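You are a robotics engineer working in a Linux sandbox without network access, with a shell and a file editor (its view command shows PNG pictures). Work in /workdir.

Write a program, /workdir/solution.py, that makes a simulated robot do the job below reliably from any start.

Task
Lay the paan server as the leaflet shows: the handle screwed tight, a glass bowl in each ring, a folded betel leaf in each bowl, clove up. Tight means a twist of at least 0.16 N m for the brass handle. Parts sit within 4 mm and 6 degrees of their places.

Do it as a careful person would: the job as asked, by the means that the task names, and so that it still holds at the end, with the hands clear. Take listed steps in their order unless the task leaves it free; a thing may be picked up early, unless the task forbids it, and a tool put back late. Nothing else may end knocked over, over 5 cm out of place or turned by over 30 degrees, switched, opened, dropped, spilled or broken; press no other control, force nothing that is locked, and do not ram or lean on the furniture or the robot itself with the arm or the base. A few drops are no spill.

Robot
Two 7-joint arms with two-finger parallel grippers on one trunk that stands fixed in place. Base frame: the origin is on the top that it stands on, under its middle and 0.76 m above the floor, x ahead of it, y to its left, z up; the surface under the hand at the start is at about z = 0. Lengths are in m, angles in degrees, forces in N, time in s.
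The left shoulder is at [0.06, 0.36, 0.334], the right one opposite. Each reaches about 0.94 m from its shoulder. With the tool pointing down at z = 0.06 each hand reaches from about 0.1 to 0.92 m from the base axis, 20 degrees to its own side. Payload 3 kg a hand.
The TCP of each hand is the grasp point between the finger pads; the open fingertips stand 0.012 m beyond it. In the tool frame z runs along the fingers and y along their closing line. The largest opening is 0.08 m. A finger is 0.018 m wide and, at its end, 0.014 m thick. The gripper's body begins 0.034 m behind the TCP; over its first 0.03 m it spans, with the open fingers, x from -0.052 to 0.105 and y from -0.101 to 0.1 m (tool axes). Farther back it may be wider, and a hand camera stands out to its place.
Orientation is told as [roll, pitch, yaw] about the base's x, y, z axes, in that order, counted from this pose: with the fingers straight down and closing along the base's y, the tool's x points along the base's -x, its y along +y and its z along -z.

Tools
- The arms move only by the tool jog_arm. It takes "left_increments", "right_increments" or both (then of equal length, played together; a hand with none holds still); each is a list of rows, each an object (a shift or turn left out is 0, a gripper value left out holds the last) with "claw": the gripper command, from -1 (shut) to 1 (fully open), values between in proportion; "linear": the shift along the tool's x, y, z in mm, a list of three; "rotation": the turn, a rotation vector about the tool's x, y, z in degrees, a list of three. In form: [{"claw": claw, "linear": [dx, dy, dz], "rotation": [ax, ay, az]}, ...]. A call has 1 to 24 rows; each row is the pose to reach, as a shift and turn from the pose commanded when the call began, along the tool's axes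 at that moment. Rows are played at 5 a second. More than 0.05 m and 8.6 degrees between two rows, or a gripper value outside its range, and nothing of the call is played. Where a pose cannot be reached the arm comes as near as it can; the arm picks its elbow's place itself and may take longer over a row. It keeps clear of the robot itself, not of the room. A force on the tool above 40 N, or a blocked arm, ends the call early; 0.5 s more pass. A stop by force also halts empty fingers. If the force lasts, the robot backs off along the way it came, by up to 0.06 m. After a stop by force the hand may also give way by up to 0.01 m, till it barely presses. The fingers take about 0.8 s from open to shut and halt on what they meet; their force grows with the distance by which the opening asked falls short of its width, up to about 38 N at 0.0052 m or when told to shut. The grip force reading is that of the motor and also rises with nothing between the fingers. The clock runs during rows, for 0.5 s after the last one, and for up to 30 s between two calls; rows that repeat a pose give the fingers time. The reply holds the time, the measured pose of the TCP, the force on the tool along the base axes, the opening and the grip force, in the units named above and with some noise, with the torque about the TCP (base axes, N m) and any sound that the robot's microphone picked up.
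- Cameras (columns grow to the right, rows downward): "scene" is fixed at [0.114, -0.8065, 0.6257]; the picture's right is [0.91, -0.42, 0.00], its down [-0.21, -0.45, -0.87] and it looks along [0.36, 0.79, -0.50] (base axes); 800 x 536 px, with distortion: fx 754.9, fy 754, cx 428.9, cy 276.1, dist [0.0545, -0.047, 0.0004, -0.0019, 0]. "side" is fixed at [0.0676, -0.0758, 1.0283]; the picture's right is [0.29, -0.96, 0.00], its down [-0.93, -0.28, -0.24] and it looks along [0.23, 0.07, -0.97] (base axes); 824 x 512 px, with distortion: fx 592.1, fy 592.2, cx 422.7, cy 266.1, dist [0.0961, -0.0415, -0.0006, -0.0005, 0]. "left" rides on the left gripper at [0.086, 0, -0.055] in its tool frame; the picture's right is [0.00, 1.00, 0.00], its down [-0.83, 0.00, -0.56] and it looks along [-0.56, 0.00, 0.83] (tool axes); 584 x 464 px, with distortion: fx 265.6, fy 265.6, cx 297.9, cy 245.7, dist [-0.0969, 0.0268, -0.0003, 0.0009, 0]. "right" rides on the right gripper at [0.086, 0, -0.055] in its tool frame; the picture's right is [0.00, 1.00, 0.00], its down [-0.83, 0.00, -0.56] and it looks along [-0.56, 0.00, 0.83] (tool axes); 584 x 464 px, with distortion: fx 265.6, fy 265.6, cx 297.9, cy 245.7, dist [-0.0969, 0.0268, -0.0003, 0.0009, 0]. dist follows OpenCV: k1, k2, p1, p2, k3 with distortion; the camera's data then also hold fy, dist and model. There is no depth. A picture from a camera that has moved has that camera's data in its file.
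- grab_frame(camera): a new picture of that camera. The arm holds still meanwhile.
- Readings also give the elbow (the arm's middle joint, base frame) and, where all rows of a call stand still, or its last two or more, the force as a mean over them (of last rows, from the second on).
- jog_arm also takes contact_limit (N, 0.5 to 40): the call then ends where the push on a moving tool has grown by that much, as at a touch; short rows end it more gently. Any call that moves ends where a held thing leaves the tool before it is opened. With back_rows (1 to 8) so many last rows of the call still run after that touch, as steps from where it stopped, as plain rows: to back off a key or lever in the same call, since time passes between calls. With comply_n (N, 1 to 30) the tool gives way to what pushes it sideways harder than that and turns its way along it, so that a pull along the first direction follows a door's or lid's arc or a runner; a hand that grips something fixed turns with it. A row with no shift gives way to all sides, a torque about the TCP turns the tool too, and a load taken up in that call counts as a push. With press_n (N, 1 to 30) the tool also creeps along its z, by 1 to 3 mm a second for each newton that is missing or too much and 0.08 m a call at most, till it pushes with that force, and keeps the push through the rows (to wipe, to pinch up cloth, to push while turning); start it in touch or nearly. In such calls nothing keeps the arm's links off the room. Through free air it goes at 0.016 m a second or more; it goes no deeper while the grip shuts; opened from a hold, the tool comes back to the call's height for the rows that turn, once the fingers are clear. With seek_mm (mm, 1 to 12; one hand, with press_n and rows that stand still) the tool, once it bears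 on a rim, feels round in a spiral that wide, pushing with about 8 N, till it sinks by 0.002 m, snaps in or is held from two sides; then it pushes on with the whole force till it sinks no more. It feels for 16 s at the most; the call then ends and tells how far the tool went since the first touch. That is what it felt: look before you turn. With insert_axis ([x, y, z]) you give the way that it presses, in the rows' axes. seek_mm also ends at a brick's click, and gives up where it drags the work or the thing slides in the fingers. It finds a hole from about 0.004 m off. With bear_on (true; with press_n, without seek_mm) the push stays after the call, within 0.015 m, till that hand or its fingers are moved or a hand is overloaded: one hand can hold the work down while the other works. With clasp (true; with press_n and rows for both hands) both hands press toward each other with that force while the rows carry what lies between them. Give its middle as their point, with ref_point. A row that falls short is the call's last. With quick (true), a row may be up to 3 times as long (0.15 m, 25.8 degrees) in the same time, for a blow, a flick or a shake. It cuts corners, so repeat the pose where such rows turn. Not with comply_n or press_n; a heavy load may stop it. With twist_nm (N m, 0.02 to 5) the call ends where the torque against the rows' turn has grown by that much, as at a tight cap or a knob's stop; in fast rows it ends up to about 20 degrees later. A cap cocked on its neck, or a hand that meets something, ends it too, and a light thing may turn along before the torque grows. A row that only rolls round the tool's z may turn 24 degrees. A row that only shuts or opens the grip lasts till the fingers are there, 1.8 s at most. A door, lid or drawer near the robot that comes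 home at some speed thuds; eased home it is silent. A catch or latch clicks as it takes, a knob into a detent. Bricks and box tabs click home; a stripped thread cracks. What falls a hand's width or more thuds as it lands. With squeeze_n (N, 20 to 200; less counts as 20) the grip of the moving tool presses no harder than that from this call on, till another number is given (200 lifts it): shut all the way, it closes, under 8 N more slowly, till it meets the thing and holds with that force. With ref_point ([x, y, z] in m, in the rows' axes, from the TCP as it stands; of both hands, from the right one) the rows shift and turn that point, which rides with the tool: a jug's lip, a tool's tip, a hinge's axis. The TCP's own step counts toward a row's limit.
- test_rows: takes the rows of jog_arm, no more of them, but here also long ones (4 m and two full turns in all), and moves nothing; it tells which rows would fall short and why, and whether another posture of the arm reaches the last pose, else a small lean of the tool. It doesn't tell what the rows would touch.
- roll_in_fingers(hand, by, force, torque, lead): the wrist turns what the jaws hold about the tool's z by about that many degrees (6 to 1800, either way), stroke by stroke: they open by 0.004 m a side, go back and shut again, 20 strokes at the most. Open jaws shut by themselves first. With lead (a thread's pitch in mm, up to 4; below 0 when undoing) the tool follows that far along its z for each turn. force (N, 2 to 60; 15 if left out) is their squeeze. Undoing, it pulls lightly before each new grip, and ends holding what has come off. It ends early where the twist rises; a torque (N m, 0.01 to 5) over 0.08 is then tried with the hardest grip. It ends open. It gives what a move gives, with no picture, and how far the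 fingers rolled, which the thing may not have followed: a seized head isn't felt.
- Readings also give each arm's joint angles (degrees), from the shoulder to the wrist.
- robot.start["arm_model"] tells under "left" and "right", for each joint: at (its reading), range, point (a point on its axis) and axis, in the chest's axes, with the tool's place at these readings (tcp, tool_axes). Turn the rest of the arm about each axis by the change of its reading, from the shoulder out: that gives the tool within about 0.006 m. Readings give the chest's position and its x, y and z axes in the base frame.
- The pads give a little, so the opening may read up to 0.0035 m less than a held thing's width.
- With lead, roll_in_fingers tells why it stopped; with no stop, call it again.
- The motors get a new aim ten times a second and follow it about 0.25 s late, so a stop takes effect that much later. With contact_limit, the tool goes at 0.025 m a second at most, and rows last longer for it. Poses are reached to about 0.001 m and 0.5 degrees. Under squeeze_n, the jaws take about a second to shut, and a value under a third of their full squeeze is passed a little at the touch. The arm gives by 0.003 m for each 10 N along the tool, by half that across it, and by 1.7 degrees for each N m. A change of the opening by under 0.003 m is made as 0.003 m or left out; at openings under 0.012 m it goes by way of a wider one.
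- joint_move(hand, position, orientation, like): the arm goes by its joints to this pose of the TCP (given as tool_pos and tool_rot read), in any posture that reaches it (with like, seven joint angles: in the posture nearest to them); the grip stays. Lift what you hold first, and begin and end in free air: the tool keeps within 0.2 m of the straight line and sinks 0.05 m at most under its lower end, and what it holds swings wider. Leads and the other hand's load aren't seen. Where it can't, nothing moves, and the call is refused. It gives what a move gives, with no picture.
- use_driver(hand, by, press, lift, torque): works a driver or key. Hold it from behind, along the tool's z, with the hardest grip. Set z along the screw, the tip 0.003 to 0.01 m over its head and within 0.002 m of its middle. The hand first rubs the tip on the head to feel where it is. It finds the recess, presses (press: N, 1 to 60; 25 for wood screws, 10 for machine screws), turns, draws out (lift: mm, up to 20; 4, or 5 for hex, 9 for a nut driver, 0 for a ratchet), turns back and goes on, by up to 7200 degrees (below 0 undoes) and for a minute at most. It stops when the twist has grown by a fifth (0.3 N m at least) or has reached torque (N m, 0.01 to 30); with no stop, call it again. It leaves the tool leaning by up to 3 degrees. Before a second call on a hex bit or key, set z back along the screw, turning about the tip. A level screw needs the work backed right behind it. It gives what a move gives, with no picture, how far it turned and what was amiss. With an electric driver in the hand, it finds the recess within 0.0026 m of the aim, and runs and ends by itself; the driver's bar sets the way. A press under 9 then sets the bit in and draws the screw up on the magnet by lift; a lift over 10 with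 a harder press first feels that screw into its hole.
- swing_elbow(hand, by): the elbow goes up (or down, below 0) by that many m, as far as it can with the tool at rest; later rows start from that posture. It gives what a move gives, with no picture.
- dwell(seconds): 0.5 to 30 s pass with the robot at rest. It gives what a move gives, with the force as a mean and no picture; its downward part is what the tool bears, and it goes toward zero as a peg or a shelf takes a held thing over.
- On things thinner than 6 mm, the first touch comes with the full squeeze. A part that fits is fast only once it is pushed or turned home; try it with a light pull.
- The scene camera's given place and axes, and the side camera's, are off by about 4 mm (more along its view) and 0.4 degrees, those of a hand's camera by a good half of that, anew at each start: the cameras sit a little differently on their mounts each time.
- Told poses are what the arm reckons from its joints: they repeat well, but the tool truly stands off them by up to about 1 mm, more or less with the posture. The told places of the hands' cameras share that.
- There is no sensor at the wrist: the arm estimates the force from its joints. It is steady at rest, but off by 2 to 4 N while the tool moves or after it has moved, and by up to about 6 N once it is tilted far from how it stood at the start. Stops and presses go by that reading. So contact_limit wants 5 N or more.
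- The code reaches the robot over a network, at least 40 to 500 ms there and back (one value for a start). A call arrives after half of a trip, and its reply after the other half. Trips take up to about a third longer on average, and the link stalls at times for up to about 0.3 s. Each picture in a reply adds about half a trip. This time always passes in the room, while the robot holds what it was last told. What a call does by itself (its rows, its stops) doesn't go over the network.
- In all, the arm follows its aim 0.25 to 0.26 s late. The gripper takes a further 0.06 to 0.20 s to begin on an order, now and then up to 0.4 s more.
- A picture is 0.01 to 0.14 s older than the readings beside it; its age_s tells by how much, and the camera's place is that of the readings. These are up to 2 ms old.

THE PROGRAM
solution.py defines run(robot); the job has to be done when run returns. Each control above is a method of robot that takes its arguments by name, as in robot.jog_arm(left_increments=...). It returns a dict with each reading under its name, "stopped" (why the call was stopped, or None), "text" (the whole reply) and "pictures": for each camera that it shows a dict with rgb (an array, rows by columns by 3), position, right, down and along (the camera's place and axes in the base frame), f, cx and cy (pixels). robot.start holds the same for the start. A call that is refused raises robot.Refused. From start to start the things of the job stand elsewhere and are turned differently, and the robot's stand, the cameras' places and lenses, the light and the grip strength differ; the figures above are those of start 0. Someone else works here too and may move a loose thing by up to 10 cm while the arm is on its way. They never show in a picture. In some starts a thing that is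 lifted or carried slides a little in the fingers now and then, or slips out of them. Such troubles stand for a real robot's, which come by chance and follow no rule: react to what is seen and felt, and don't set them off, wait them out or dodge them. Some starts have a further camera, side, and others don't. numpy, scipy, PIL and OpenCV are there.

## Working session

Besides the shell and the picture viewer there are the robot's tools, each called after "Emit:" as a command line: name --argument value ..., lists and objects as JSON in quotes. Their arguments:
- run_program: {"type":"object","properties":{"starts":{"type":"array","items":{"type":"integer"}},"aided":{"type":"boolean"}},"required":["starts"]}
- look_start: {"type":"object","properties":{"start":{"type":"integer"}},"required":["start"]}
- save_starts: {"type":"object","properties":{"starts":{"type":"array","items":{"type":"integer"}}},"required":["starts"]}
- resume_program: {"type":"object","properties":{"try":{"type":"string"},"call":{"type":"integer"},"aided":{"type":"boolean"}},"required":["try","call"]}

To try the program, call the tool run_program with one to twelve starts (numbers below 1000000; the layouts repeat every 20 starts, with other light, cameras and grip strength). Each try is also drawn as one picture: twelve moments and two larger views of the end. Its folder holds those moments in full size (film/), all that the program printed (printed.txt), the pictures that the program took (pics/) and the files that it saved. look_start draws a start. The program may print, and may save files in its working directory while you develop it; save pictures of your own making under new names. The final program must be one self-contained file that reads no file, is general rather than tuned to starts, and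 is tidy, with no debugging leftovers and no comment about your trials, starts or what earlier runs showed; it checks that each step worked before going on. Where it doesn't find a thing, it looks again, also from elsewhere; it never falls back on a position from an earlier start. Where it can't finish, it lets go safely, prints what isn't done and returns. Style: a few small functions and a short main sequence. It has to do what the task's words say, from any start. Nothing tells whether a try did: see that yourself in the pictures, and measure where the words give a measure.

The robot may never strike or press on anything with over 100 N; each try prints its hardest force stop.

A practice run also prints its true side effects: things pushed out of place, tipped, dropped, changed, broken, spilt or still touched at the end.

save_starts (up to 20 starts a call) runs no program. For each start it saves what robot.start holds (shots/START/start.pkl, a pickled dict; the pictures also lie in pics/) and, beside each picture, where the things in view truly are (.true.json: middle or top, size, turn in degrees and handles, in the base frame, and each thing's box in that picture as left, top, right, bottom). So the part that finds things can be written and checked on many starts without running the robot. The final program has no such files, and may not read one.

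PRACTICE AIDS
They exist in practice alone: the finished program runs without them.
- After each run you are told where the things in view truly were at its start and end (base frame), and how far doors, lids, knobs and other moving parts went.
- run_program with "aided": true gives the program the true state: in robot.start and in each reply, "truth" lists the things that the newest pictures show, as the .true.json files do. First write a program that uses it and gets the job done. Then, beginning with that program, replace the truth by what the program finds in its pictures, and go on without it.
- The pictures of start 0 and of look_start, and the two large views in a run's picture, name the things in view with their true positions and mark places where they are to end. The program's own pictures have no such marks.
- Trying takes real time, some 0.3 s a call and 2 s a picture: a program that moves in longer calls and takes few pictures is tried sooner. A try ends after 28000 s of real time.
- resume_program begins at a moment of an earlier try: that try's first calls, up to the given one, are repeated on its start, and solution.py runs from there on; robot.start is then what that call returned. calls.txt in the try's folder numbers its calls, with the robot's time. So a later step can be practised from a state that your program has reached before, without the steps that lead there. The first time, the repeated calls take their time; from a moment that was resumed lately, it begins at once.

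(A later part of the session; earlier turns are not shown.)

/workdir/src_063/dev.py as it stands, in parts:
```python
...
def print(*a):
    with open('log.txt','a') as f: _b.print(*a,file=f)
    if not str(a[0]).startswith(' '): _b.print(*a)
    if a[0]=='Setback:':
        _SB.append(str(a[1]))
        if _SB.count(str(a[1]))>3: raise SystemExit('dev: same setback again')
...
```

Emit:
run_program --starts '[161]'

```text
start 161: the program ran to its end; ended at 627 s after 338 calls; force stops 0; side effects: none; picture: runs/065_start161/film.png
truly, at the start (base frame, m): paan server middle [0.255, 0.005, 0.016], turned -90.0 degrees; glass serving bowl middle [0.187, 0.2, 0.035], turned -90.0 degrees; folded betel leaf middle [0.13, -0.153, 0.015], turned 174.0 degrees; glass serving bowl middle [0.305, 0.2, 0.035], turned -50.0 degrees; folded betel leaf middle [0.269, -0.183, 0.02], turned -18.0 degrees; glass serving bowl middle [0.423, 0.2, 0.035], turned -10.0 degrees; folded betel leaf middle [0.344, -0.192, 0.02], turned 29.0 degrees; brass handle middle [0.42, -0.188, 0.071], turned -90.0 degrees; leaflet middle [0.593, -0.03, 0.133], turned -90.0 degrees; lid middle [0.55, -0.43, 0.093], turned -102.0 degrees; lid middle [0.51, -0.6, 0.059], turned -12.0 degrees; honey jar middle [0.55, -0.43, 0.048], turned -102.0 degrees; steel cup of cardamom pods middle [0.365, -0.385, 0.02], turned -90.0 degrees; steel cup of rock sugar middle [0.42, -0.305, 0.02], turned -90.0 degrees; side plate middle [0.26, -0.585, 0.01], turned -90.0 degrees; steel cup of fennel seeds middle [0.33, -0.3, 0.02], turned -90.0 degrees
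truly, at the end (base frame, m): paan server middle [0.255, 0.005, 0.016], turned -90.0 degrees; glass serving bowl middle [0.225, -0.05, 0.043], turned -166.0 degrees; folded betel leaf middle [0.224, 0.056, 0.033], turned -91.0 degrees; glass serving bowl middle [0.32, 0.005, 0.043], turned -64.0 degrees; folded betel leaf middle [0.326, 0.007, 0.033], turned 29.0 degrees; glass serving bowl middle [0.225, 0.06, 0.043], turned -69.0 degrees; folded betel leaf middle [0.226, -0.048, 0.033], turned 30.0 degrees; brass handle middle [0.255, 0.005, 0.082], turned -50.0 degrees; lid middle [0.51, -0.6, 0.059], turned -12.0 degrees; side plate middle [0.26, -0.585, 0.01], turned -90.0 degrees; napkin middle [0.26, 0.635, 0.002], its own corners [[0.183, 0.703, 0.001], [0.182, 0.697, 0.002], [0.187, 0.698, 0.003], [0.189, 0.7, 0.004]], 27% lying open; water jug middle [0.59, 0.61, 0.105], turned -125.0 degrees; food box middle [0.51, -0.6, 0.03], turned -12.0 degrees; lid middle [0.55, -0.43, 0.093], turned -102.0 degrees; fresh betel leaf middle [0.349, 0.444, 0.005], its own corners [[0.291, 0.461, 0.004], [0.306, 0.402, 0.006], [0.362, 0.412, 0.005], [0.345, 0.479, 0.004]], 100% lying open; steel thali middle [0.32, 0.41, 0.012], turned -90.0 degrees
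6, -0.14, 0.05] | left_grip_width: 0.0799 | left_grasp_force: 0.0 | left_joint angles: [-42.5, -30.7, -0.3, 144.8, -0.1, 65.9, -22.6] | 
210.3 right roll_in_fingers the twist at the wrist rose to the torque asked for [0.2545, 0.0055, 0.1307] [-0.3, 0.0, 1.4] ['<module>', 'run', 'succeeds', 'lay_server', 'screw_on_handle', 'twist'] clock: 210.3 | left_tool_pos: [0.3403, 0.6197, 0.3601] | left_tool_rot: [0.0, -0.1, 20.1] | left_force: [-1.2, 2.1, -0.2] | left_mean force: [-1.13, 2.03, -0.2] | left_torque: [-0.27, -0.12, 0.02] | left_grip_width: 0.0799 | left_grasp_force: 0.1 | left_joint angles: [-42.5, -30.7, -0.3, 144.8, -0.1, 65.9, -22.6] | l
240.5 right jog_arm stopped in row 11 (right hand): the force on the tool changed by as much as was asked; the commanded pose now lies on the row's line, as far along as the tool got [0.1936, -0.0188, 0.0598] [-3.0, -1.8, 1.5] ['seat_bowls', 'fill', 'seat_bowl', 'move_bowl', 'feel', 'jog'] clock: 240.5 | left_tool_pos: [0.3403, 0.6198, 0.3601] | left_tool_rot: [0.0, -0.1, 20.1] | left_force: [-0.4, 2.3, 0.8] | left_torque: [-0.31, -0.04, 0.01] | left_grip_width: 0.0799 | left_grasp_force: 0.1 | left_joint angles: [-42.5, -30.7, -0.3, 144.8, -0.1, 65.9, -22.6] | left_elbow: [-0.0072, 0.2989, 0.6481] | r
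272.4 right jog_arm stopped in row 11 (right hand): the force on the tool changed by as much as was asked; the commanded pose now lies on the row's line, as far along as the tool got [0.3414, 0.0438, 0.0603] [-0.6, -1.3, -1.2] ['seat_bowls', 'fill', 'seat_bowl', 'move_bowl', 'feel', 'jog'] clock: 272.4 | left_tool_pos: [0.3403, 0.6197, 0.3601] | left_tool_rot: [0.0, -0.1, 20.1] | left_force: [-2.3, 1.9, 0.3] | left_torque: [-0.28, -0.16, 0.03] | left_grip_width: 0.0799 | left_grasp_force: 0.0 | left_joint angles: [-42.5, -30.7, -0.3, 144.8, -0.1, 65.9, -22.6] | left_elbow: [-0.0072, 0.2989, 0.6481] | r
301.0 right jog_arm stopped in row 11 (right hand): the force on the tool changed by as much as was asked; the commanded pose now lies on the row's line, as far along as the tool got [0.2471, 0.098, 0.0602] [-1.8, -0.3, 0.1] ['seat_bowls', 'fill', 'seat_bowl', 'move_bowl', 'feel', 'jog'] clock: 301.0 | left_tool_pos: [0.3403, 0.6198, 0.3601] | left_tool_rot: [0.0, -0.1, 20.1] | left_force: [-2.8, 1.4, -0.4] | left_torque: [-0.23, -0.18, 0.01] | left_grip_width: 0.0799 | left_grasp_force: 0.1 | left_joint angles: [-42.5, -30.7, -0.4, 144.7, -0.2, 65.9, -22.6] | left_elbow: [-0.0072, 0.2989, 0.6481] | 
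The server is laid.
```

```bash
cd /workdir && cat > probe.py <<'E'
def run(robot):
    s=robot.start
    print(s.get("text"))
    print("STOPPED", s.get("stopped"))
E
cp probe.py solution.py; sed -n 280,400p runs/063_start161/calls.txt | tr '\n' ';'; echo; cat runs/065_start161/printed.txt | cut -c1-330; ls runs/063_start161/pics | tr '\n' ' '; head -40 e10.py; head -40 t40.py
```

```text
280 541.4 s grab_frame;281 547.3 s test_rows;282 547.4 s test_rows;283 550.9 s jog_arm;284 554.7 s jog_arm;285 554.9 s grab_frame;286 556.1 s jog_arm;287 558.4 s jog_arm;288 564.1 s jog_arm;289 565.3 s dwell;290 566.7 s jog_arm;291 568.1 s jog_arm;292 569.3 s dwell;293 570.7 s jog_arm;294 572.1 s jog_arm;295 573.4 s dwell;296 574.7 s jog_arm;297 576.1 s jog_arm;298 577.4 s dwell;299 578.7 s jog_arm;300 580.0 s jog_arm;301 581.2 s dwell;302 582.6 s jog_arm;303 583.9 s jog_arm;304 585.1 s dwell;305 586.5 s jog_arm;306 587.8 s jog_arm;307 589.0 s dwell;308 590.4 s jog_arm;309 591.8 s jog_arm;310 593.0 s dwell;311 593.9 s jog_arm;312 594.0 s grab_frame;313 594.3 s test_rows;314 595.3 s jog_arm;315 595.5 s grab_frame;316 595.8 s test_rows;317 596.6 s jog_arm;318 597.7 s jog_arm;319 598.8 s jog_arm;320 600.4 s jog_arm;321 600.6 s test_rows;322 604.0 s jog_arm;323 605.2 s jog_arm;324 605.4 s grab_frame;325 605.7 s test_rows;326 609.6 s jog_arm;327 610.9 s jog_arm;328 611.0 s grab_frame;329 611.5 s test_rows;330 615.2 s jog_arm;331 616.5 s jog_arm;332 616.6 s grab_frame;333 616.9 s test_rows;334 620.4 s jog_arm;335 621.7 s jog_arm;336 621.8 s grab_frame;337 628.3 s test_rows;338 634.3 s jog_arm;339 635.9 s jog_arm;340 641.3 s joint_move;341 641.6 s test_rows;342 642.0 s test_rows;343 647.6 s jog_arm;344 648.6 s jog_arm;345 653.3 s jog_arm;346 653.4 s grab_frame;347 654.7 s jog_arm;348 657.0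 s jog_arm;349 658.0 s jog_arm;350 659.3 s dwell;351 660.7 s jog_arm;352 662.0 s jog_arm;353 663.3 s dwell;354 664.1 s jog_arm;355 664.3 s grab_frame;356 664.6 s test_rows;357 665.4 s jog_arm;358 665.6 s grab_frame;359 665.9 s test_rows;360 666.7 s jog_arm;361 667.8 s jog_arm;362 668.9 s jog_arm;363 670.5 s jog_arm;364 670.7 s test_rows;365 676.2 s jog_arm;366 677.1 s jog_arm;367 678.3 s jog_arm;368 678.5 s grab_frame;369 678.8 s test_rows;370 682.8 s jog_arm;371 684.0 s jog_arm;372 684.2 s grab_frame;373 684.7 s test_rows;374 690.2 s jog_arm;
81.0 right jog_arm stopped in row 12 (right hand): the force on the tool changed by as much as was asked; the commanded pose now lies on the row's line, as far along as the tool got [0.2551, 0.0061, 0.1362] [-0.2, -1.3, -0.7] ['succeeds', 'lay_server', 'screw_on_handle', 'set_handle_on_stud', 'feel', 'jog'] clock: 81.0 | left_to
197.3 right roll_in_fingers the twist at the wrist rose to the torque asked for [0.2545, 0.0053, 0.1308] [-1.4, 0.1, 0.3] ['run', 'succeeds', 'lay_server', 'screw_on_handle', '<genexpr>', 'twist'] clock: 197.3 | left_tool_pos: [0.3403, 0.6197, 0.3601] | left_tool_rot: [0.0, -0.1, 20.1] | left_force: [-1.2, 2.0, -0.2] | left_mean
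210.3 right roll_in_fingers the twist at the wrist rose to the torque asked for [0.2545, 0.0055, 0.1307] [-0.3, 0.0, 1.4] ['<module>', 'run', 'succeeds', 'lay_server', 'screw_on_handle', 'twist'] clock: 210.3 | left_tool_pos: [0.3403, 0.6197, 0.3601] | left_tool_rot: [0.0, -0.1, 20.1] | left_force: [-1.2, 2.1, -0.2] | left_mean 
240.5 right jog_arm stopped in row 11 (right hand): the force on the tool changed by as much as was asked; the commanded pose now lies on the row's line, as far along as the tool got [0.1936, -0.0188, 0.0598] [-3.0, -1.8, 1.5] ['seat_bowls', 'fill', 'seat_bowl', 'move_bowl', 'feel', 'jog'] clock: 240.5 | left_tool_pos: [0.3403, 
272.4 right jog_arm stopped in row 11 (right hand): the force on the tool changed by as much as was asked; the commanded pose now lies on the row's line, as far along as the tool got [0.3414, 0.0438, 0.0603] [-0.6, -1.3, -1.2] ['seat_bowls', 'fill', 'seat_bowl', 'move_bowl', 'feel', 'jog'] clock: 272.4 | left_tool_pos: [0.3403, 
301.0 right jog_arm stopped in row 11 (right hand): the force on the tool changed by as much as was asked; the commanded pose now lies on the row's line, as far along as the tool got [0.2471, 0.098, 0.0602] [-1.8, -0.3, 0.1] ['seat_bowls', 'fill', 'seat_bowl', 'move_bowl', 'feel', 'jog'] clock: 301.0 | left_tool_pos: [0.3403, 0.
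The server is laid.
000_left.json 000_left.png 000_right.json 000_right.png 000_scene.json 000_scene.png 000_side.json 000_side.png 011_left.json 011_left.png 015_left.json 015_left.png 018_left.json 018_left.png 022_left.json 022_left.png 025_left.json 025_left.png 035_right.json 035_right.png 038_right.json 038_right.png 042_right.json 042_right.png 045_right.json 045_right.png 049_right.json 049_right.png 055_right.json 055_right.png 063_right.json 063_right.png 068_right.json 068_right.png 076_right.json 076_right.png 085_right.json 085_right.png 091_right.json 091_right.png 097_right.json 097_right.png 102_right.json 102_right.png 108_right.json 108_right.png 114_right.json 114_right.png 120_right.json 120_right.png 125_right.json 125_right.png 131_right.json 131_right.png 137_right.json 137_right.png 143_right.json 143_right.png 147_right.json 147_right.png 154_right.json 154_right.png 158_right.json 158_right.png 162_right.json 162_right.png 172_left.json 172_left.png 176_left.json 176_left.png 181_left.json 181_left.png 213_left.json 213_left.png 219_left.json 219_left.png 228_left.json 228_left.png 233_left.json 233_left.png 238_left.json 238_left.png 251_left.json 251_left.png 255_left.json 255_left.png 264_left.json 264_left.png 269_left.json 269_left.png 274_left.json 274_left.png 280_left.json 280_left.png 285_left.json 285_left.png 294_left.json 294_left.png 298_left.json 298_left.png 307_right.json 307_right.png 311_right.json 311_right.png 316_right.json 316_right.png 345_right.json 345_right.png 348_right.json 348_right.png 357_right.json 357_right.png 361_right.json 361_right.png 365_right.json 365_right.png 370_right.json 370_right.png 381_left.json 381_left.png 390_left.json 390_left.png 393_left.json 393_left.png 403_left.json 403_left.png 407_left.json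 407_left.png from ed import *
sub('e_job.py',
'''        self.tried, self.blocked = [], []  # where parts were gone for, and tool poses that failed
''','''        self.tried = []  # where parts were gone for
''',
'self.table.picks(arm, part, self.blocked)','self.table.picks(arm, part)',
'self.blocked.clear()','self.table.blocked.clear()',
'self.blocked.append(part.pose @ grip)','self.table.blocked.append(part.pose @ grip)',
'self.blocked.pop()','self.table.blocked.pop()',
'''    if not arm.feel(place @ leaf.grip):
''','''    if not arm.feel(place @ leaf.grip):
        worker.table.blocked.append(place @ leaf.grip)
''')
import numpy as np
D={
160:((305,5,-90),[(272,-48),(368,4),(274,59)],[(270,62,150),(365,6,151),(268,-48,151)]),
161:((255,5,-90),[(225,-50),(319,7),(225,60)],[(225,57,-91),(324,7,29),(227,-49,29)]),
162:((255,5,-90),[(223,-49),(318,6),(225,60)],[(220,63,149),(316,7,150),(228,-49,30)]),
163:((305,105,-90),[(272,49),(367,105),(273,157)],[(277,163,34),(370,107,30),(275,52,29)]),
164:((255,55,-90),[(225,-1),(316,53),(223,109)],[(219,113,150),(317,49,-90),(220,3,150)]),
165:((305,155,-90),[(271,100),(369,155),(273,210)],[(276,211,30),(272,95,-91),(363,156,150)]),
166:((295,4,-89),[(264,-50),(360,6),(262,58)],[(360,1,-88),(259,60,151),(263,-55,-88)]),
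167:((305,55,-90),[(275,1),(366,55),(273,108)],[(275,112,29),(369,57,29),(276,4,28)]),
168:((305,-45,-90),[(272,-100),(368,-46),(272,9)],[(272,4,-91),(371,-45,30),(276,-97,29)]),
169:((305,55,-90),[(271,-1),(368,55),(272,108)],[(275,111,30),(371,57,30),(269,3,150)]),
170:((305,155,-90),[(273,99),(368,153),(274,208)],[(368,148,-90),(268,100,150),(276,209,29)]),
171:((305,155,-90),[(272,99),(367,154),(273,207)],[(277,210,30),(364,157,151),(277,102,30)])}
u=lambda a:np.array([np.cos(np.radians(a)),np.sin(np.radians(a))])
for k,(s,B,L) in D.items():
    R=[np.array(s[:2])+63*u(s[2]+90+a) for a in(0,120,240)]
    d=lambda p:min(np.linalg.norm(p-r) for r in R)
    print(k,'bowls',[round(float(d(np.array(b))),1) for b in B],'leaves',[round(float(d(np.array(l[:2])-4*u(l[2]))),1) for l in L],'yaw',[(l[2]-s[2]-120+60)%120-60 for l in L])
```

Emit:
resume_program --try "063_start161" --call 288

```text
start 161: the program ran to its end; ended at 563 s after 0 calls; force stops 1, the hardest at 40 N; side effects: server paan0 is still touched; picture: runs/066_start161/film.png
truly, at the start (base frame, m): paan server middle [0.255, 0.005, 0.016], turned -90.0 degrees; glass serving bowl middle [0.187, 0.2, 0.035], turned -90.0 degrees; folded betel leaf middle [0.13, -0.153, 0.015], turned 174.0 degrees; glass serving bowl middle [0.305, 0.2, 0.035], turned -50.0 degrees; folded betel leaf middle [0.269, -0.183, 0.02], turned -18.0 degrees; glass serving bowl middle [0.423, 0.2, 0.035], turned -10.0 degrees; folded betel leaf middle [0.344, -0.192, 0.02], turned 29.0 degrees; brass handle middle [0.42, -0.188, 0.071], turned -90.0 degrees; leaflet middle [0.593, -0.03, 0.133], turned -90.0 degrees; lid middle [0.55, -0.43, 0.093], turned -102.0 degrees; lid middle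 [0.51, -0.6, 0.059], turned -12.0 degrees; honey jar middle [0.55, -0.43, 0.048], turned -102.0 degrees; steel cup of cardamom pods middle [0.365, -0.385, 0.02], turned -90.0 degrees; steel cup of rock sugar middle [0.42, -0.305, 0.02], turned -90.0 degrees; side plate middle [0.26, -0.585, 0.01], turned -90.0 degrees; steel cup of fennel seeds middle [0.33, -0.3, 0.02], turned -90.0 degrees
truly, at the end (base frame, m): paan server middle [0.255, 0.005, 0.016], turned -90.0 degrees; glass serving bowl middle [0.225, -0.05, 0.043], turned -165.0 degrees; folded betel leaf middle [0.23, 0.053, 0.034], turned -85.0 degrees; glass serving bowl middle [0.319, 0.007, 0.043], turned -64.0 degrees; folded betel leaf middle [0.324, 0.007, 0.033], turned 29.0 degrees; glass serving bowl middle [0.225, 0.06, 0.043], turned -68.0 degrees; folded betel leaf middle [0.231, -0.049, 0.033], turned 31.0 degrees; brass handle middle [0.255, 0.005, 0.082], turned -49.0 degrees; bowl board middle [0.305, 0.2, 0.004], turned -90.0 degrees; leaf board middle [0.309, -0.188, 0.01], turned -90.0 degrees; fresh betel leaf middle [0.347, 0.366, 0.005], its own corners [[0.309, 0.405, 0.005], [0.295, 0.356, 0.006], [0.352, 0.34, 0.005], [0.366, 0.387, 0.004]], 100% lying open; fresh betel leaf middle [0.271, 0.405, 0.005], its own corners [[0.247, 0.348, 0.004], [0.305, 0.354, 0.005], [0.275, 0.47, 0.004], [0.271, 0.47, 0.004]], 100% lying open; leaflet middle [0.593, -0.03, 0.133], turned -90.0 degrees; steel thali middle [0.32, 0.41, 0.012], turned -90.0 degrees; napkin middle [0.26, 0.635, 0.002], its own corners [[0.183, 0.703, 0.001], [0.182, 0.697, 0.002], [0.187, 0.698, 0.003], [0.189, 0.7, 0.004]], 27% lying open; steel cup of fennel seeds middle [0.33, -0.3, 0.02], turned -90.0 degrees
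clock: 562.5
left_tool_pos: [0.3402, 0.6194, 0.3606]
left_tool_rot: [0.0, 0.3, 20.0]
left_force: [-1.6, 0.1, -3.1]
left_mean force: [-1.57, 0.07, -3.25]
left_torque: [-0.12, -0.12, 0.08]
left_grip_width: 0.0795
left_grasp_force: 0.0
left_joint angles: [-42.9, -30.6, 0.1, 144.5, -0.1, 66.4, -22.8]
left_elbow: [-0.006, 0.2988, 0.6481]
right_tool_pos: [0.2307, 0.0578, 0.0534]
right_tool_rot: [0.0, 0.0, 76.4]
right_force: [0.1, 0.1, 0.1]
right_mean force: [0.06, 0.05, 0.11]
right_torque: [0.03, -0.07, -0.2]
right_grip_width: 0.0052
right_grasp_force: 0.7
right_joint angles: [21.5, 25.8, 38.9, 142.5, -44.4, 23.0, 23.3]
right_elbow: [0.2219, -0.2401, 0.591]
right joints allow a turn about the tool's z of: [170.0, -250.0]
chest position: [0.0001, 0.0, 0.334]
chest axes: [[1.0, 0.0, 0.0], [0.0, 1.0, 0.0], [0.0, 0.0, 1.0]]
stops so far: 1, the hardest at 40 N
STOPPED None
```

```bash
cd /workdir && cp sol_063.py solution.py && cmp sol_063.py solution.py && echo restored
```

```text
restored
```

```bash
cd /workdir && cp probe.py solution.py
```

```text
(no output)
```

Emit:
resume_program --try "063_start161" --call 272

```text
start 161: the program ran to its end; ended at 528 s after 0 calls; force stops 1, the hardest at 40 N; side effects: none; picture: runs/067_start161/film.png
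truly, at the start (base frame, m): paan server middle [0.255, 0.005, 0.016], turned -90.0 degrees; glass serving bowl middle [0.187, 0.2, 0.035], turned -90.0 degrees; folded betel leaf middle [0.13, -0.153, 0.015], turned 174.0 degrees; glass serving bowl middle [0.305, 0.2, 0.035], turned -50.0 degrees; folded betel leaf middle [0.269, -0.183, 0.02], turned -18.0 degrees; glass serving bowl middle [0.423, 0.2, 0.035], turned -10.0 degrees; folded betel leaf middle [0.344, -0.192, 0.02], turned 29.0 degrees; brass handle middle [0.42, -0.188, 0.071], turned -90.0 degrees; leaflet middle [0.593, -0.03, 0.133], turned -90.0 degrees; lid middle [0.55, -0.43, 0.093], turned -102.0 degrees; lid middle [0.51, -0.6, 0.059], turned -12.0 degrees; honey jar middle [0.55, -0.43, 0.048], turned -102.0 degrees; steel cup of cardamom pods middle [0.365, -0.385, 0.02], turned -90.0 degrees; steel cup of rock sugar middle [0.42, -0.305, 0.02], turned -90.0 degrees; side plate middle [0.26, -0.585, 0.01], turned -90.0 degrees; steel cup of fennel seeds middle [0.33, -0.3, 0.02], turned -90.0 degrees
truly, at the end (base frame, m): paan server middle [0.255, 0.005, 0.016], turned -90.0 degrees; glass serving bowl middle [0.225, -0.05, 0.043], turned -165.0 degrees; folded betel leaf middle [0.229, 0.053, 0.033], turned -84.0 degrees; glass serving bowl middle [0.319, 0.007, 0.043], turned -64.0 degrees; folded betel leaf middle [0.324, 0.007, 0.033], turned 29.0 degrees; glass serving bowl middle [0.225, 0.06, 0.043], turned -68.0 degrees; folded betel leaf middle [0.231, -0.049, 0.033], turned 31.0 degrees; brass handle middle [0.255, 0.005, 0.082], turned -49.0 degrees; lid middle [0.51, -0.6, 0.059], turned -12.0 degrees; side plate middle [0.26, -0.585, 0.01], turned -90.0 degrees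; napkin middle [0.26, 0.635, 0.002], its own corners [[0.183, 0.703, 0.001], [0.182, 0.697, 0.002], [0.187, 0.698, 0.003], [0.189, 0.7, 0.004]], 27% lying open; water jug middle [0.59, 0.61, 0.105], turned -125.0 degrees; food box middle [0.51, -0.6, 0.03], turned -12.0 degrees; lid middle [0.55, -0.43, 0.093], turned -102.0 degrees; fresh betel leaf middle [0.349, 0.444, 0.005], its own corners [[0.291, 0.461, 0.004], [0.306, 0.402, 0.006], [0.362, 0.412, 0.005], [0.345, 0.479, 0.004]], 100% lying open; steel thali middle [0.32, 0.41, 0.012], turned -90.0 degrees
clock: 527.9
left_tool_pos: [0.3403, 0.6194, 0.3607]
left_tool_rot: [0.0, 0.2, 20.0]
left_force: [-2.8, 1.4, -2.3]
left_torque: [-0.26, -0.19, 0.17]
left_grip_width: 0.0795
left_grasp_force: 0.1
left_joint angles: [-42.9, -30.6, 0.1, 144.5, 0.0, 66.3, -22.8]
left_elbow: [-0.0061, 0.2989, 0.648]
right_tool_pos: [0.3402, -0.6201, 0.36]
right_tool_rot: [0.0, 0.0, -20.1]
right_force: [-1.1, -0.6, -0.2]
right_torque: [0.2, -0.2, -0.05]
right_grip_width: 0.0799
right_grasp_force: 0.0
right_joint angles: [-42.6, -30.6, -0.2, 144.7, -0.2, 66.0, -22.6]
right_elbow: [-0.0059, -0.2991, 0.6479]
chest position: [0.0001, 0.0, 0.334]
chest axes: [[1.0, 0.0001, 0.0], [-0.0001, 1.0, 0.0], [0.0, 0.0, 1.0]]
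stops so far: 1, the hardest at 40 N
STOPPED None
```

Emit:
resume_program --try "063_start161" --call 198

```text
start 161: the program ran to its end; ended at 410 s after 0 calls; force stops 1, the hardest at 40 N; side effects: none; picture: runs/068_start161/film.png
truly, at the start (base frame, m): paan server middle [0.255, 0.005, 0.016], turned -90.0 degrees; glass serving bowl middle [0.187, 0.2, 0.035], turned -90.0 degrees; folded betel leaf middle [0.13, -0.153, 0.015], turned 174.0 degrees; glass serving bowl middle [0.305, 0.2, 0.035], turned -50.0 degrees; folded betel leaf middle [0.269, -0.183, 0.02], turned -18.0 degrees; glass serving bowl middle [0.423, 0.2, 0.035], turned -10.0 degrees; folded betel leaf middle [0.344, -0.192, 0.02], turned 29.0 degrees; brass handle middle [0.42, -0.188, 0.071], turned -90.0 degrees; leaflet middle [0.593, -0.03, 0.133], turned -90.0 degrees; lid middle [0.55, -0.43, 0.093], turned -102.0 degrees; lid middle [0.51, -0.6, 0.059], turned -12.0 degrees; honey jar middle [0.55, -0.43, 0.048], turned -102.0 degrees; steel cup of cardamom pods middle [0.365, -0.385, 0.02], turned -90.0 degrees; steel cup of rock sugar middle [0.42, -0.305, 0.02], turned -90.0 degrees; side plate middle [0.26, -0.585, 0.01], turned -90.0 degrees; steel cup of fennel seeds middle [0.33, -0.3, 0.02], turned -90.0 degrees
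truly, at the end (base frame, m): paan server middle [0.255, 0.005, 0.016], turned -90.0 degrees; glass serving bowl middle [0.225, -0.05, 0.043], turned -165.0 degrees; folded betel leaf middle [0.229, 0.053, 0.033], turned -84.0 degrees; glass serving bowl middle [0.319, 0.007, 0.043], turned -64.0 degrees; folded betel leaf middle [0.272, -0.184, 0.02], turned -18.0 degrees; glass serving bowl middle [0.225, 0.06, 0.043], turned -68.0 degrees; folded betel leaf middle [0.346, -0.192, 0.02], turned 29.0 degrees; brass handle middle [0.255, 0.005, 0.082], turned -49.0 degrees; bowl board middle [0.305, 0.2, 0.004], turned -90.0 degrees; leaf board middle [0.309, -0.188, 0.01], turned -90.0 degrees; lid middle [0.51, -0.6, 0.059], turned -12.0 degrees; fresh betel leaf middle [0.347, 0.366, 0.005], its own corners [[0.309, 0.405, 0.005], [0.295, 0.356, 0.006], [0.352, 0.34, 0.005], [0.366, 0.387, 0.004]], 100% lying open; fresh betel leaf middle [0.271, 0.405, 0.005], its own corners [[0.247, 0.348, 0.004], [0.305, 0.354, 0.005], [0.275, 0.47, 0.004], [0.271, 0.47, 0.004]], 100% lying open; side plate middle [0.26, -0.585, 0.01], turned -90.0 degrees; leaflet middle [0.593, -0.03, 0.133], turned -90.0 degrees; steel thali middle [0.32, 0.41, 0.012], turned -90.0 degrees
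clock: 410.3
left_tool_pos: [0.2259, 0.0602, 0.1027]
left_tool_rot: [0.2, 0.1, -20.2]
left_force: [-0.1, -0.1, -2.7]
left_torque: [-0.2, 0.05, -0.02]
left_grip_width: 0.0127
left_grasp_force: 0.1
left_joint angles: [-3.4, -7.2, 70.4, 165.6, 21.7, 18.3, 25.9]
left_elbow: [0.0529, 0.2819, 0.651]
right_tool_pos: [0.3402, -0.6201, 0.3599]
right_tool_rot: [0.0, 0.1, -20.1]
right_force: [-0.4, -0.5, 1.0]
right_torque: [0.27, -0.02, -0.02]
right_grip_width: 0.0799
right_grasp_force: 0.0
right_joint angles: [-42.7, -30.6, -0.1, 144.7, -0.1, 66.0, -22.7]
right_elbow: [-0.0059, -0.2991, 0.6479]
left joints allow a turn about the tool's z of: [240.0, -120.0]
chest position: [0.0001, 0.0, 0.334]
chest axes: [[1.0, 0.0001, 0.0], [-0.0001, 1.0, 0.0], [0.0, 0.0, 1.0]]
stops so far: 1, the hardest at 40 N
STOPPED None
```

```bash
cd /workdir && cp sol_063.py solution.py && cmp sol_063.py solution.py && echo restored
```

```text
restored
```

```bash
cd /workdir && cat > probe.py <<'E'
def run(robot):
    s=robot.start
    print(" | ".join(l for l in s.get("text").split("\n") if any(k in l for k in ("tool_pos","tool_rot","force","stop","joint angles","width"))))
    print("STOPPED", s.get("stopped"))
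E
cp probe.py solution.py
```

```text
(no output)
```

Emit:
resume_program --try "063_start161" --call 160

```text
start 161: the program ran to its end; ended at 359 s after 0 calls; force stops 0; side effects: server paan0 is still touched; picture: runs/069_start161/film.png
truly, at the start (base frame, m): paan server middle [0.255, 0.005, 0.016], turned -90.0 degrees; glass serving bowl middle [0.187, 0.2, 0.035], turned -90.0 degrees; folded betel leaf middle [0.13, -0.153, 0.015], turned 174.0 degrees; glass serving bowl middle [0.305, 0.2, 0.035], turned -50.0 degrees; folded betel leaf middle [0.269, -0.183, 0.02], turned -18.0 degrees; glass serving bowl middle [0.423, 0.2, 0.035], turned -10.0 degrees; folded betel leaf middle [0.344, -0.192, 0.02], turned 29.0 degrees; brass handle middle [0.42, -0.188, 0.071], turned -90.0 degrees; leaflet middle [0.593, -0.03, 0.133], turned -90.0 degrees; lid middle [0.55, -0.43, 0.093], turned -102.0 degrees; lid middle [0.51, -0.6, 0.059], turned -12.0 degrees; honey jar middle [0.55, -0.43, 0.048], turned -102.0 degrees; steel cup of cardamom pods middle [0.365, -0.385, 0.02], turned -90.0 degrees; steel cup of rock sugar middle [0.42, -0.305, 0.02], turned -90.0 degrees; side plate middle [0.26, -0.585, 0.01], turned -90.0 degrees; steel cup of fennel seeds middle [0.33, -0.3, 0.02], turned -90.0 degrees
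truly, at the end (base frame, m): paan server middle [0.255, 0.005, 0.016], turned -90.0 degrees; glass serving bowl middle [0.225, -0.05, 0.043], turned -165.0 degrees; folded betel leaf middle [0.129, -0.153, 0.015], turned 174.0 degrees; glass serving bowl middle [0.319, 0.007, 0.043], turned -64.0 degrees; folded betel leaf middle [0.269, -0.183, 0.02], turned -18.0 degrees; glass serving bowl middle [0.225, 0.06, 0.043], turned -68.0 degrees; folded betel leaf middle [0.344, -0.192, 0.02], turned 29.0 degrees; brass handle middle [0.255, 0.005, 0.082], turned -49.0 degrees; leaf board middle [0.305, -0.188, 0.01], turned -90.0 degrees; steel cup of fennel seeds middle [0.33, -0.3, 0.02], turned -90.0 degrees; steel cup of rock sugar middle [0.42, -0.305, 0.02], turned -90.0 degrees; steel cup of cardamom pods middle [0.365, -0.385, 0.02], turned -90.0 degrees; lid middle [0.51, -0.6, 0.059], turned -12.0 degrees; side plate middle [0.26, -0.585, 0.01], turned -90.0 degrees; food box middle [0.51, -0.6, 0.03], turned -12.0 degrees; lid middle [0.55, -0.43, 0.093], turned -102.0 degrees
left_tool_pos: [0.1289, -0.1541, 0.0338] | left_tool_rot: [16.8, 9.0, -114.2] | left_force: [-0.6, -2.5, 1.3] | left_grip_width: 0.0133 | left_grasp_force: 0.5 | left_joint angles: [39.9, 40.4, 44.7, 125.4, -72.6, 48.7, 23.2] | right_tool_pos: [0.3401, -0.6202, 0.3599] | right_tool_rot: [0.0, 0.0, -20.1] | right_force: [0.5, 0.4, 1.3] | right_grip_width: 0.0799 | right_grasp_force: 0.0 | right_joint angles: [-42.8, -30.6, -0.1, 144.7, -0.1, 66.0, -22.7]
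STOPPED None
```

```bash
cd /workdir && cp sol_063.py solution.py && cmp sol_063.py solution.py && echo restored
```

```text
restored
```

```bash
cd /workdir && cp probe.py solution.py
```

```text
(no output)
```

Emit:
resume_program --try "063_start161" --call 187

```text
start 161: the program ran to its end; ended at 395 s after 0 calls; force stops 1, the hardest at 40 N; side effects: server paan0 is still touched; picture: runs/070_start161/film.png
truly, at the start (base frame, m): paan server middle [0.255, 0.005, 0.016], turned -90.0 degrees; glass serving bowl middle [0.187, 0.2, 0.035], turned -90.0 degrees; folded betel leaf middle [0.13, -0.153, 0.015], turned 174.0 degrees; glass serving bowl middle [0.305, 0.2, 0.035], turned -50.0 degrees; folded betel leaf middle [0.269, -0.183, 0.02], turned -18.0 degrees; glass serving bowl middle [0.423, 0.2, 0.035], turned -10.0 degrees; folded betel leaf middle [0.344, -0.192, 0.02], turned 29.0 degrees; brass handle middle [0.42, -0.188, 0.071], turned -90.0 degrees; leaflet middle [0.593, -0.03, 0.133], turned -90.0 degrees; lid middle [0.55, -0.43, 0.093], turned -102.0 degrees; lid middle [0.51, -0.6, 0.059], turned -12.0 degrees; honey jar middle [0.55, -0.43, 0.048], turned -102.0 degrees; steel cup of cardamom pods middle [0.365, -0.385, 0.02], turned -90.0 degrees; steel cup of rock sugar middle [0.42, -0.305, 0.02], turned -90.0 degrees; side plate middle [0.26, -0.585, 0.01], turned -90.0 degrees; steel cup of fennel seeds middle [0.33, -0.3, 0.02], turned -90.0 degrees
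truly, at the end (base frame, m): paan server middle [0.255, 0.005, 0.016], turned -90.0 degrees; glass serving bowl middle [0.225, -0.05, 0.043], turned -165.0 degrees; folded betel leaf middle [0.128, -0.156, 0.043], turned -176.0 degrees; glass serving bowl middle [0.319, 0.007, 0.043], turned -64.0 degrees; folded betel leaf middle [0.272, -0.184, 0.02], turned -18.0 degrees; glass serving bowl middle [0.225, 0.06, 0.043], turned -68.0 degrees; folded betel leaf middle [0.346, -0.192, 0.02], turned 29.0 degrees; brass handle middle [0.255, 0.005, 0.082], turned -49.0 degrees; leaf board middle [0.309, -0.188, 0.01], turned -90.0 degrees; steel cup of fennel seeds middle [0.33, -0.3, 0.02], turned -90.0 degrees; steel cup of rock sugar middle [0.42, -0.305, 0.02], turned -90.0 degrees; steel cup of cardamom pods middle [0.365, -0.385, 0.02], turned -90.0 degrees; lid middle [0.51, -0.6, 0.059], turned -12.0 degrees; side plate middle [0.26, -0.585, 0.01], turned -90.0 degrees; food box middle [0.51, -0.6, 0.03], turned -12.0 degrees; lid middle [0.55, -0.43, 0.093], turned -102.0 degrees
left_tool_pos: [0.1283, -0.1538, 0.0642] | left_tool_rot: [16.8, 8.9, -114.2] | left_force: [-1.2, 1.1, -0.5] | left_grip_width: 0.0046 | left_grasp_force: 2.0 | left_joint angles: [37.5, 36.1, 47.8, 127.2, -68.4, 49.1, 20.4] | right_tool_pos: [0.3402, -0.6202, 0.3599] | right_tool_rot: [0.0, 0.0, -20.1] | right_force: [0.4, 0.4, 1.3] | right_grip_width: 0.0799 | right_grasp_force: 0.0 | right_joint angles: [-42.7, -30.6, -0.1, 144.7, -0.1, 66.0, -22.7] | stops so far: 1, the hardest at 40 N
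STOPPED None
```

Emit:
resume_program --try "063_start161" --call 190

```text
start 161: the program ran to its end; ended at 401 s after 0 calls; force stops 0; side effects: server paan0 is still touched; picture: runs/071_start161/film.png
truly, at the start (base frame, m): paan server middle [0.255, 0.005, 0.016], turned -90.0 degrees; glass serving bowl middle [0.187, 0.2, 0.035], turned -90.0 degrees; folded betel leaf middle [0.13, -0.153, 0.015], turned 174.0 degrees; glass serving bowl middle [0.305, 0.2, 0.035], turned -50.0 degrees; folded betel leaf middle [0.269, -0.183, 0.02], turned -18.0 degrees; glass serving bowl middle [0.423, 0.2, 0.035], turned -10.0 degrees; folded betel leaf middle [0.344, -0.192, 0.02], turned 29.0 degrees; brass handle middle [0.42, -0.188, 0.071], turned -90.0 degrees; leaflet middle [0.593, -0.03, 0.133], turned -90.0 degrees; lid middle [0.55, -0.43, 0.093], turned -102.0 degrees; lid middle [0.51, -0.6, 0.059], turned -12.0 degrees; honey jar middle [0.55, -0.43, 0.048], turned -102.0 degrees; steel cup of cardamom pods middle [0.365, -0.385, 0.02], turned -90.0 degrees; steel cup of rock sugar middle [0.42, -0.305, 0.02], turned -90.0 degrees; side plate middle [0.26, -0.585, 0.01], turned -90.0 degrees; steel cup of fennel seeds middle [0.33, -0.3, 0.02], turned -90.0 degrees
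truly, at the end (base frame, m): paan server middle [0.255, 0.005, 0.016], turned -90.0 degrees; glass serving bowl middle [0.225, -0.05, 0.043], turned -165.0 degrees; folded betel leaf middle [0.217, 0.043, 0.091], turned -81.0 degrees; glass serving bowl middle [0.319, 0.007, 0.043], turned -64.0 degrees; folded betel leaf middle [0.272, -0.184, 0.02], turned -18.0 degrees; glass serving bowl middle [0.225, 0.06, 0.043], turned -68.0 degrees; folded betel leaf middle [0.346, -0.192, 0.02], turned 29.0 degrees; brass handle middle [0.255, 0.005, 0.082], turned -49.0 degrees; bowl board middle [0.305, 0.2, 0.004], turned -90.0 degrees; leaf board middle [0.309, -0.188, 0.01], turned -90.0 degrees; lid middle [0.51, -0.6, 0.059], turned -12.0 degrees; fresh betel leaf middle [0.347, 0.366, 0.005], its own corners [[0.309, 0.405, 0.005], [0.295, 0.356, 0.006], [0.352, 0.34, 0.005], [0.366, 0.387, 0.004]], 100% lying open; fresh betel leaf middle [0.271, 0.405, 0.005], its own corners [[0.247, 0.348, 0.004], [0.305, 0.354, 0.005], [0.275, 0.47, 0.004], [0.271, 0.47, 0.004]], 100% lying open; side plate middle [0.26, -0.585, 0.01], turned -90.0 degrees; food box middle [0.51, -0.6, 0.03], turned -12.0 degrees; leaflet middle [0.593, -0.03, 0.133], turned -90.0 degrees
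left_tool_pos: [0.2141, 0.0503, 0.1109] | left_tool_rot: [0.0, 0.2, -20.2] | left_force: [-1.5, 0.1, -1.9] | left_grip_width: 0.0046 | left_grasp_force: 1.9 | left_joint angles: [6.7, -8.4, 62.6, 165.1, 22.5, 20.3, 27.6] | right_tool_pos: [0.3402, -0.6202, 0.3599] | right_tool_rot: [0.0, 0.0, -20.1] | right_force: [-0.1, -0.4, 1.2] | right_grip_width: 0.0799 | right_grasp_force: 0.0 | right_joint angles: [-42.7, -30.6, -0.1, 144.7, -0.1, 66.0, -22.7] | stops so far: 1, the hardest at 40 N
STOPPED None
```

```bash
cd /workdir && cp sol_063.py solution.py && cmp sol_063.py solution.py && echo restored
```

```text
restored
```

```bash
cd /workdir && cp probe.py solution.py
```

```text
(no output)
```

Emit:
resume_program --try "063_start161" --call 169

```text
start 161: the program ran to its end; ended at 371 s after 0 calls; force stops 0; side effects: server paan0 is still touched; picture: runs/072_start161/film.png
truly, at the start (base frame, m): paan server middle [0.255, 0.005, 0.016], turned -90.0 degrees; glass serving bowl middle [0.187, 0.2, 0.035], turned -90.0 degrees; folded betel leaf middle [0.13, -0.153, 0.015], turned 174.0 degrees; glass serving bowl middle [0.305, 0.2, 0.035], turned -50.0 degrees; folded betel leaf middle [0.269, -0.183, 0.02], turned -18.0 degrees; glass serving bowl middle [0.423, 0.2, 0.035], turned -10.0 degrees; folded betel leaf middle [0.344, -0.192, 0.02], turned 29.0 degrees; brass handle middle [0.42, -0.188, 0.071], turned -90.0 degrees; leaflet middle [0.593, -0.03, 0.133], turned -90.0 degrees; lid middle [0.55, -0.43, 0.093], turned -102.0 degrees; lid middle [0.51, -0.6, 0.059], turned -12.0 degrees; honey jar middle [0.55, -0.43, 0.048], turned -102.0 degrees; steel cup of cardamom pods middle [0.365, -0.385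, 0.02], turned -90.0 degrees; steel cup of rock sugar middle [0.42, -0.305, 0.02], turned -90.0 degrees; side plate middle [0.26, -0.585, 0.01], turned -90.0 degrees; steel cup of fennel seeds middle [0.33, -0.3, 0.02], turned -90.0 degrees
truly, at the end (base frame, m): paan server middle [0.255, 0.005, 0.016], turned -90.0 degrees; glass serving bowl middle [0.225, -0.05, 0.043], turned -165.0 degrees; folded betel leaf middle [0.13, -0.153, 0.015], turned 172.0 degrees; glass serving bowl middle [0.319, 0.007, 0.043], turned -64.0 degrees; folded betel leaf middle [0.27, -0.183, 0.02], turned -18.0 degrees; glass serving bowl middle [0.225, 0.06, 0.043], turned -68.0 degrees; folded betel leaf middle [0.345, -0.192, 0.02], turned 29.0 degrees; brass handle middle [0.255, 0.005, 0.082], turned -49.0 degrees; leaf board middle [0.307, -0.188, 0.01], turned -90.0 degrees; steel cup of fennel seeds middle [0.33, -0.3, 0.02], turned -90.0 degrees; steel cup of rock sugar middle [0.42, -0.305, 0.02], turned -90.0 degrees; steel cup of cardamom pods middle [0.365, -0.385, 0.02], turned -90.0 degrees; lid middle [0.51, -0.6, 0.059], turned -12.0 degrees; side plate middle [0.26, -0.585, 0.01], turned -90.0 degrees; food box middle [0.51, -0.6, 0.03], turned -12.0 degrees; lid middle [0.55, -0.43, 0.093], turned -102.0 degrees
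left_tool_pos: [0.1291, -0.1534, 0.0338] | left_tool_rot: [16.9, 9.0, -114.2] | left_force: [-2.6, 1.1, -0.6] | left_mean force: [-2.51, 1.2, -0.64] | left_grip_width: 0.0097 | left_grasp_force: 0.0 | left_joint angles: [39.9, 40.4, 44.7, 125.5, -72.7, 48.6, 23.3] | right_tool_pos: [0.3401, -0.6198, 0.3599] | right_tool_rot: [0.0, 0.0, -20.1] | right_force: [0.6, 0.5, 1.4] | right_mean force: [0.51, 0.43, 1.37] | right_grip_width: 0.0799 | right_grasp_force: 0.1 | right_joint angles: [-42.8, -30.6, -0.1, 144.7, -0.1, 66.0, -22.7]
STOPPED None
```

Emit:
resume_program --try "063_start161" --call 181

```text
start 161: the program ran to its end; ended at 387 s after 0 calls; force stops 1, the hardest at 40 N; side effects: server paan0 is still touched; picture: runs/073_start161/film.png
truly, at the start (base frame, m): paan server middle [0.255, 0.005, 0.016], turned -90.0 degrees; glass serving bowl middle [0.187, 0.2, 0.035], turned -90.0 degrees; folded betel leaf middle [0.13, -0.153, 0.015], turned 174.0 degrees; glass serving bowl middle [0.305, 0.2, 0.035], turned -50.0 degrees; folded betel leaf middle [0.269, -0.183, 0.02], turned -18.0 degrees; glass serving bowl middle [0.423, 0.2, 0.035], turned -10.0 degrees; folded betel leaf middle [0.344, -0.192, 0.02], turned 29.0 degrees; brass handle middle [0.42, -0.188, 0.071], turned -90.0 degrees; leaflet middle [0.593, -0.03, 0.133], turned -90.0 degrees; lid middle [0.55, -0.43, 0.093], turned -102.0 degrees; lid middle [0.51, -0.6, 0.059], turned -12.0 degrees; honey jar middle [0.55, -0.43, 0.048], turned -102.0 degrees; steel cup of cardamom pods middle [0.365, -0.385, 0.02], turned -90.0 degrees; steel cup of rock sugar middle [0.42, -0.305, 0.02], turned -90.0 degrees; side plate middle [0.26, -0.585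, 0.01], turned -90.0 degrees; steel cup of fennel seeds middle [0.33, -0.3, 0.02], turned -90.0 degrees
truly, at the end (base frame, m): paan server middle [0.255, 0.005, 0.016], turned -90.0 degrees; glass serving bowl middle [0.225, -0.05, 0.043], turned -165.0 degrees; folded betel leaf middle [0.127, -0.156, 0.012], turned -180.0 degrees; glass serving bowl middle [0.319, 0.007, 0.043], turned -64.0 degrees; folded betel leaf middle [0.272, -0.184, 0.02], turned -18.0 degrees; glass serving bowl middle [0.225, 0.06, 0.043], turned -68.0 degrees; folded betel leaf middle [0.346, -0.192, 0.02], turned 29.0 degrees; brass handle middle [0.255, 0.005, 0.082], turned -49.0 degrees; leaf board middle [0.309, -0.188, 0.01], turned -90.0 degrees; steel cup of fennel seeds middle [0.33, -0.3, 0.02], turned -90.0 degrees; steel cup of rock sugar middle [0.42, -0.305, 0.02], turned -90.0 degrees; steel cup of cardamom pods middle [0.365, -0.385, 0.02], turned -90.0 degrees; lid middle [0.51, -0.6, 0.059], turned -12.0 degrees; side plate middle [0.26, -0.585, 0.01], turned -90.0 degrees; food box middle [0.51, -0.6, 0.03], turned -12.0 degrees; lid middle [0.55, -0.43, 0.093], turned -102.0 degrees
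left_tool_pos: [0.1279, -0.1537, 0.0344] | left_tool_rot: [16.8, 8.9, -114.2] | left_force: [-1.7, 0.2, -0.7] | left_mean force: [-1.84, 0.31, -0.22] | left_grip_width: 0.0097 | left_grasp_force: 0.0 | left_joint angles: [39.9, 40.3, 44.7, 125.6, -72.6, 48.6, 23.3] | right_tool_pos: [0.3402, -0.6198, 0.3599] | right_tool_rot: [0.0, 0.0, -20.1] | right_force: [0.5, 0.4, 1.3] | right_mean force: [0.47, 0.41, 1.36] | right_grip_width: 0.0799 | right_grasp_force: 0.1 | right_joint angles: [-42.8, -30.6, -0.1, 144.7, -0.1, 66.0, -22.7] | stops so far: 1, the hardest at 40 N
STOPPED None
```

```bash
cd /workdir && cp sol_063.py solution.py && cmp sol_063.py solution.py && echo restored
```

```text
restored
```

```bash
cd /workdir && cp probe.py solution.py
```

```text
(no output)
```

Emit:
resume_program --try "063_start161" --call 170

```text
start 161: the program ran to its end; ended at 372 s after 0 calls; force stops 1, the hardest at 40 N; side effects: server paan0 is still touched; picture: runs/074_start161/film.png
truly, at the start (base frame, m): paan server middle [0.255, 0.005, 0.016], turned -90.0 degrees; glass serving bowl middle [0.187, 0.2, 0.035], turned -90.0 degrees; folded betel leaf middle [0.13, -0.153, 0.015], turned 174.0 degrees; glass serving bowl middle [0.305, 0.2, 0.035], turned -50.0 degrees; folded betel leaf middle [0.269, -0.183, 0.02], turned -18.0 degrees; glass serving bowl middle [0.423, 0.2, 0.035], turned -10.0 degrees; folded betel leaf middle [0.344, -0.192, 0.02], turned 29.0 degrees; brass handle middle [0.42, -0.188, 0.071], turned -90.0 degrees; leaflet middle [0.593, -0.03, 0.133], turned -90.0 degrees; lid middle [0.55, -0.43, 0.093], turned -102.0 degrees; lid middle [0.51, -0.6, 0.059], turned -12.0 degrees; honey jar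 middle [0.55, -0.43, 0.048], turned -102.0 degrees; steel cup of cardamom pods middle [0.365, -0.385, 0.02], turned -90.0 degrees; steel cup of rock sugar middle [0.42, -0.305, 0.02], turned -90.0 degrees; side plate middle [0.26, -0.585, 0.01], turned -90.0 degrees; steel cup of fennel seeds middle [0.33, -0.3, 0.02], turned -90.0 degrees
truly, at the end (base frame, m): paan server middle [0.255, 0.005, 0.016], turned -90.0 degrees; glass serving bowl middle [0.225, -0.05, 0.043], turned -165.0 degrees; folded betel leaf middle [0.127, -0.156, 0.012], turned 176.0 degrees; glass serving bowl middle [0.319, 0.007, 0.043], turned -64.0 degrees; folded betel leaf middle [0.271, -0.184, 0.02], turned -18.0 degrees; glass serving bowl middle [0.225, 0.06, 0.043], turned -68.0 degrees; folded betel leaf middle [0.346, -0.192, 0.02], turned 29.0 degrees; brass handle middle [0.255, 0.005, 0.082], turned -49.0 degrees; leaf board middle [0.308, -0.188, 0.01], turned -90.0 degrees; steel cup of fennel seeds middle [0.33, -0.3, 0.02], turned -90.0 degrees; steel cup of rock sugar middle [0.42, -0.305, 0.02], turned -90.0 degrees; steel cup of cardamom pods middle [0.365, -0.385, 0.02], turned -90.0 degrees; lid middle [0.51, -0.6, 0.059], turned -12.0 degrees; side plate middle [0.26, -0.585, 0.01], turned -90.0 degrees; food box middle [0.51, -0.6, 0.03], turned -12.0 degrees; lid middle [0.55, -0.43, 0.093], turned -102.0 degrees
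left_tool_pos: [0.1279, -0.1539, 0.0349] | left_tool_rot: [16.8, 9.0, -114.2] | left_force: [-2.9, 1.3, -1.1] | left_mean force: [-3.45, 0.97, 2.74] | left_grip_width: 0.0055 | left_grasp_force: 0.0 | left_joint angles: [39.9, 40.3, 44.8, 125.5, -72.5, 48.7, 23.2] | right_tool_pos: [0.3402, -0.6198, 0.3599] | right_tool_rot: [0.0, 0.0, -20.1] | right_force: [0.6, 0.5, 1.5] | right_mean force: [0.5, 0.41, 1.39] | right_grip_width: 0.0799 | right_grasp_force: 0.1 | right_joint angles: [-42.8, -30.6, -0.1, 144.7, -0.1, 66.0, -22.7] | stops so far: 1, the hardest at 40 N | stopped in row 1 (left hand): the force on the tool passed its limit at 40 N (the readings are from after the stop); the commanded pose is now the measured one
STOPPED stopped in row 1 (left hand): the force on the tool passed its limit at 40 N (the readings are from after the stop); the commanded pose is now the measured one
```

```bash
cd /workdir && cp sol_063.py solution.py && cmp sol_063.py solution.py && echo restored
```

```text
restored
```

View /workdir/runs/063_start161/pics/181_left.png

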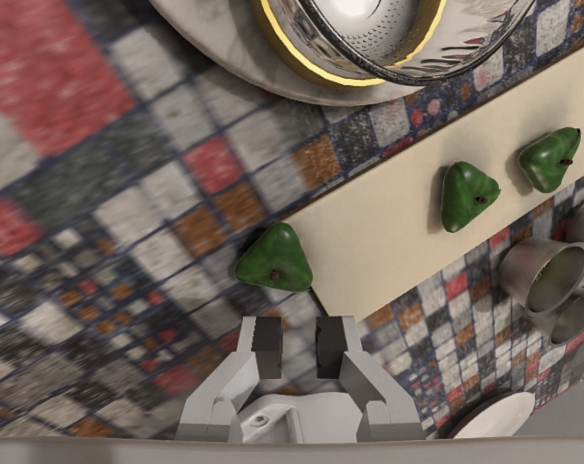

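```bash
cd /workdir && cmp sol_063.py solution.py && echo final
```

```text
final
```

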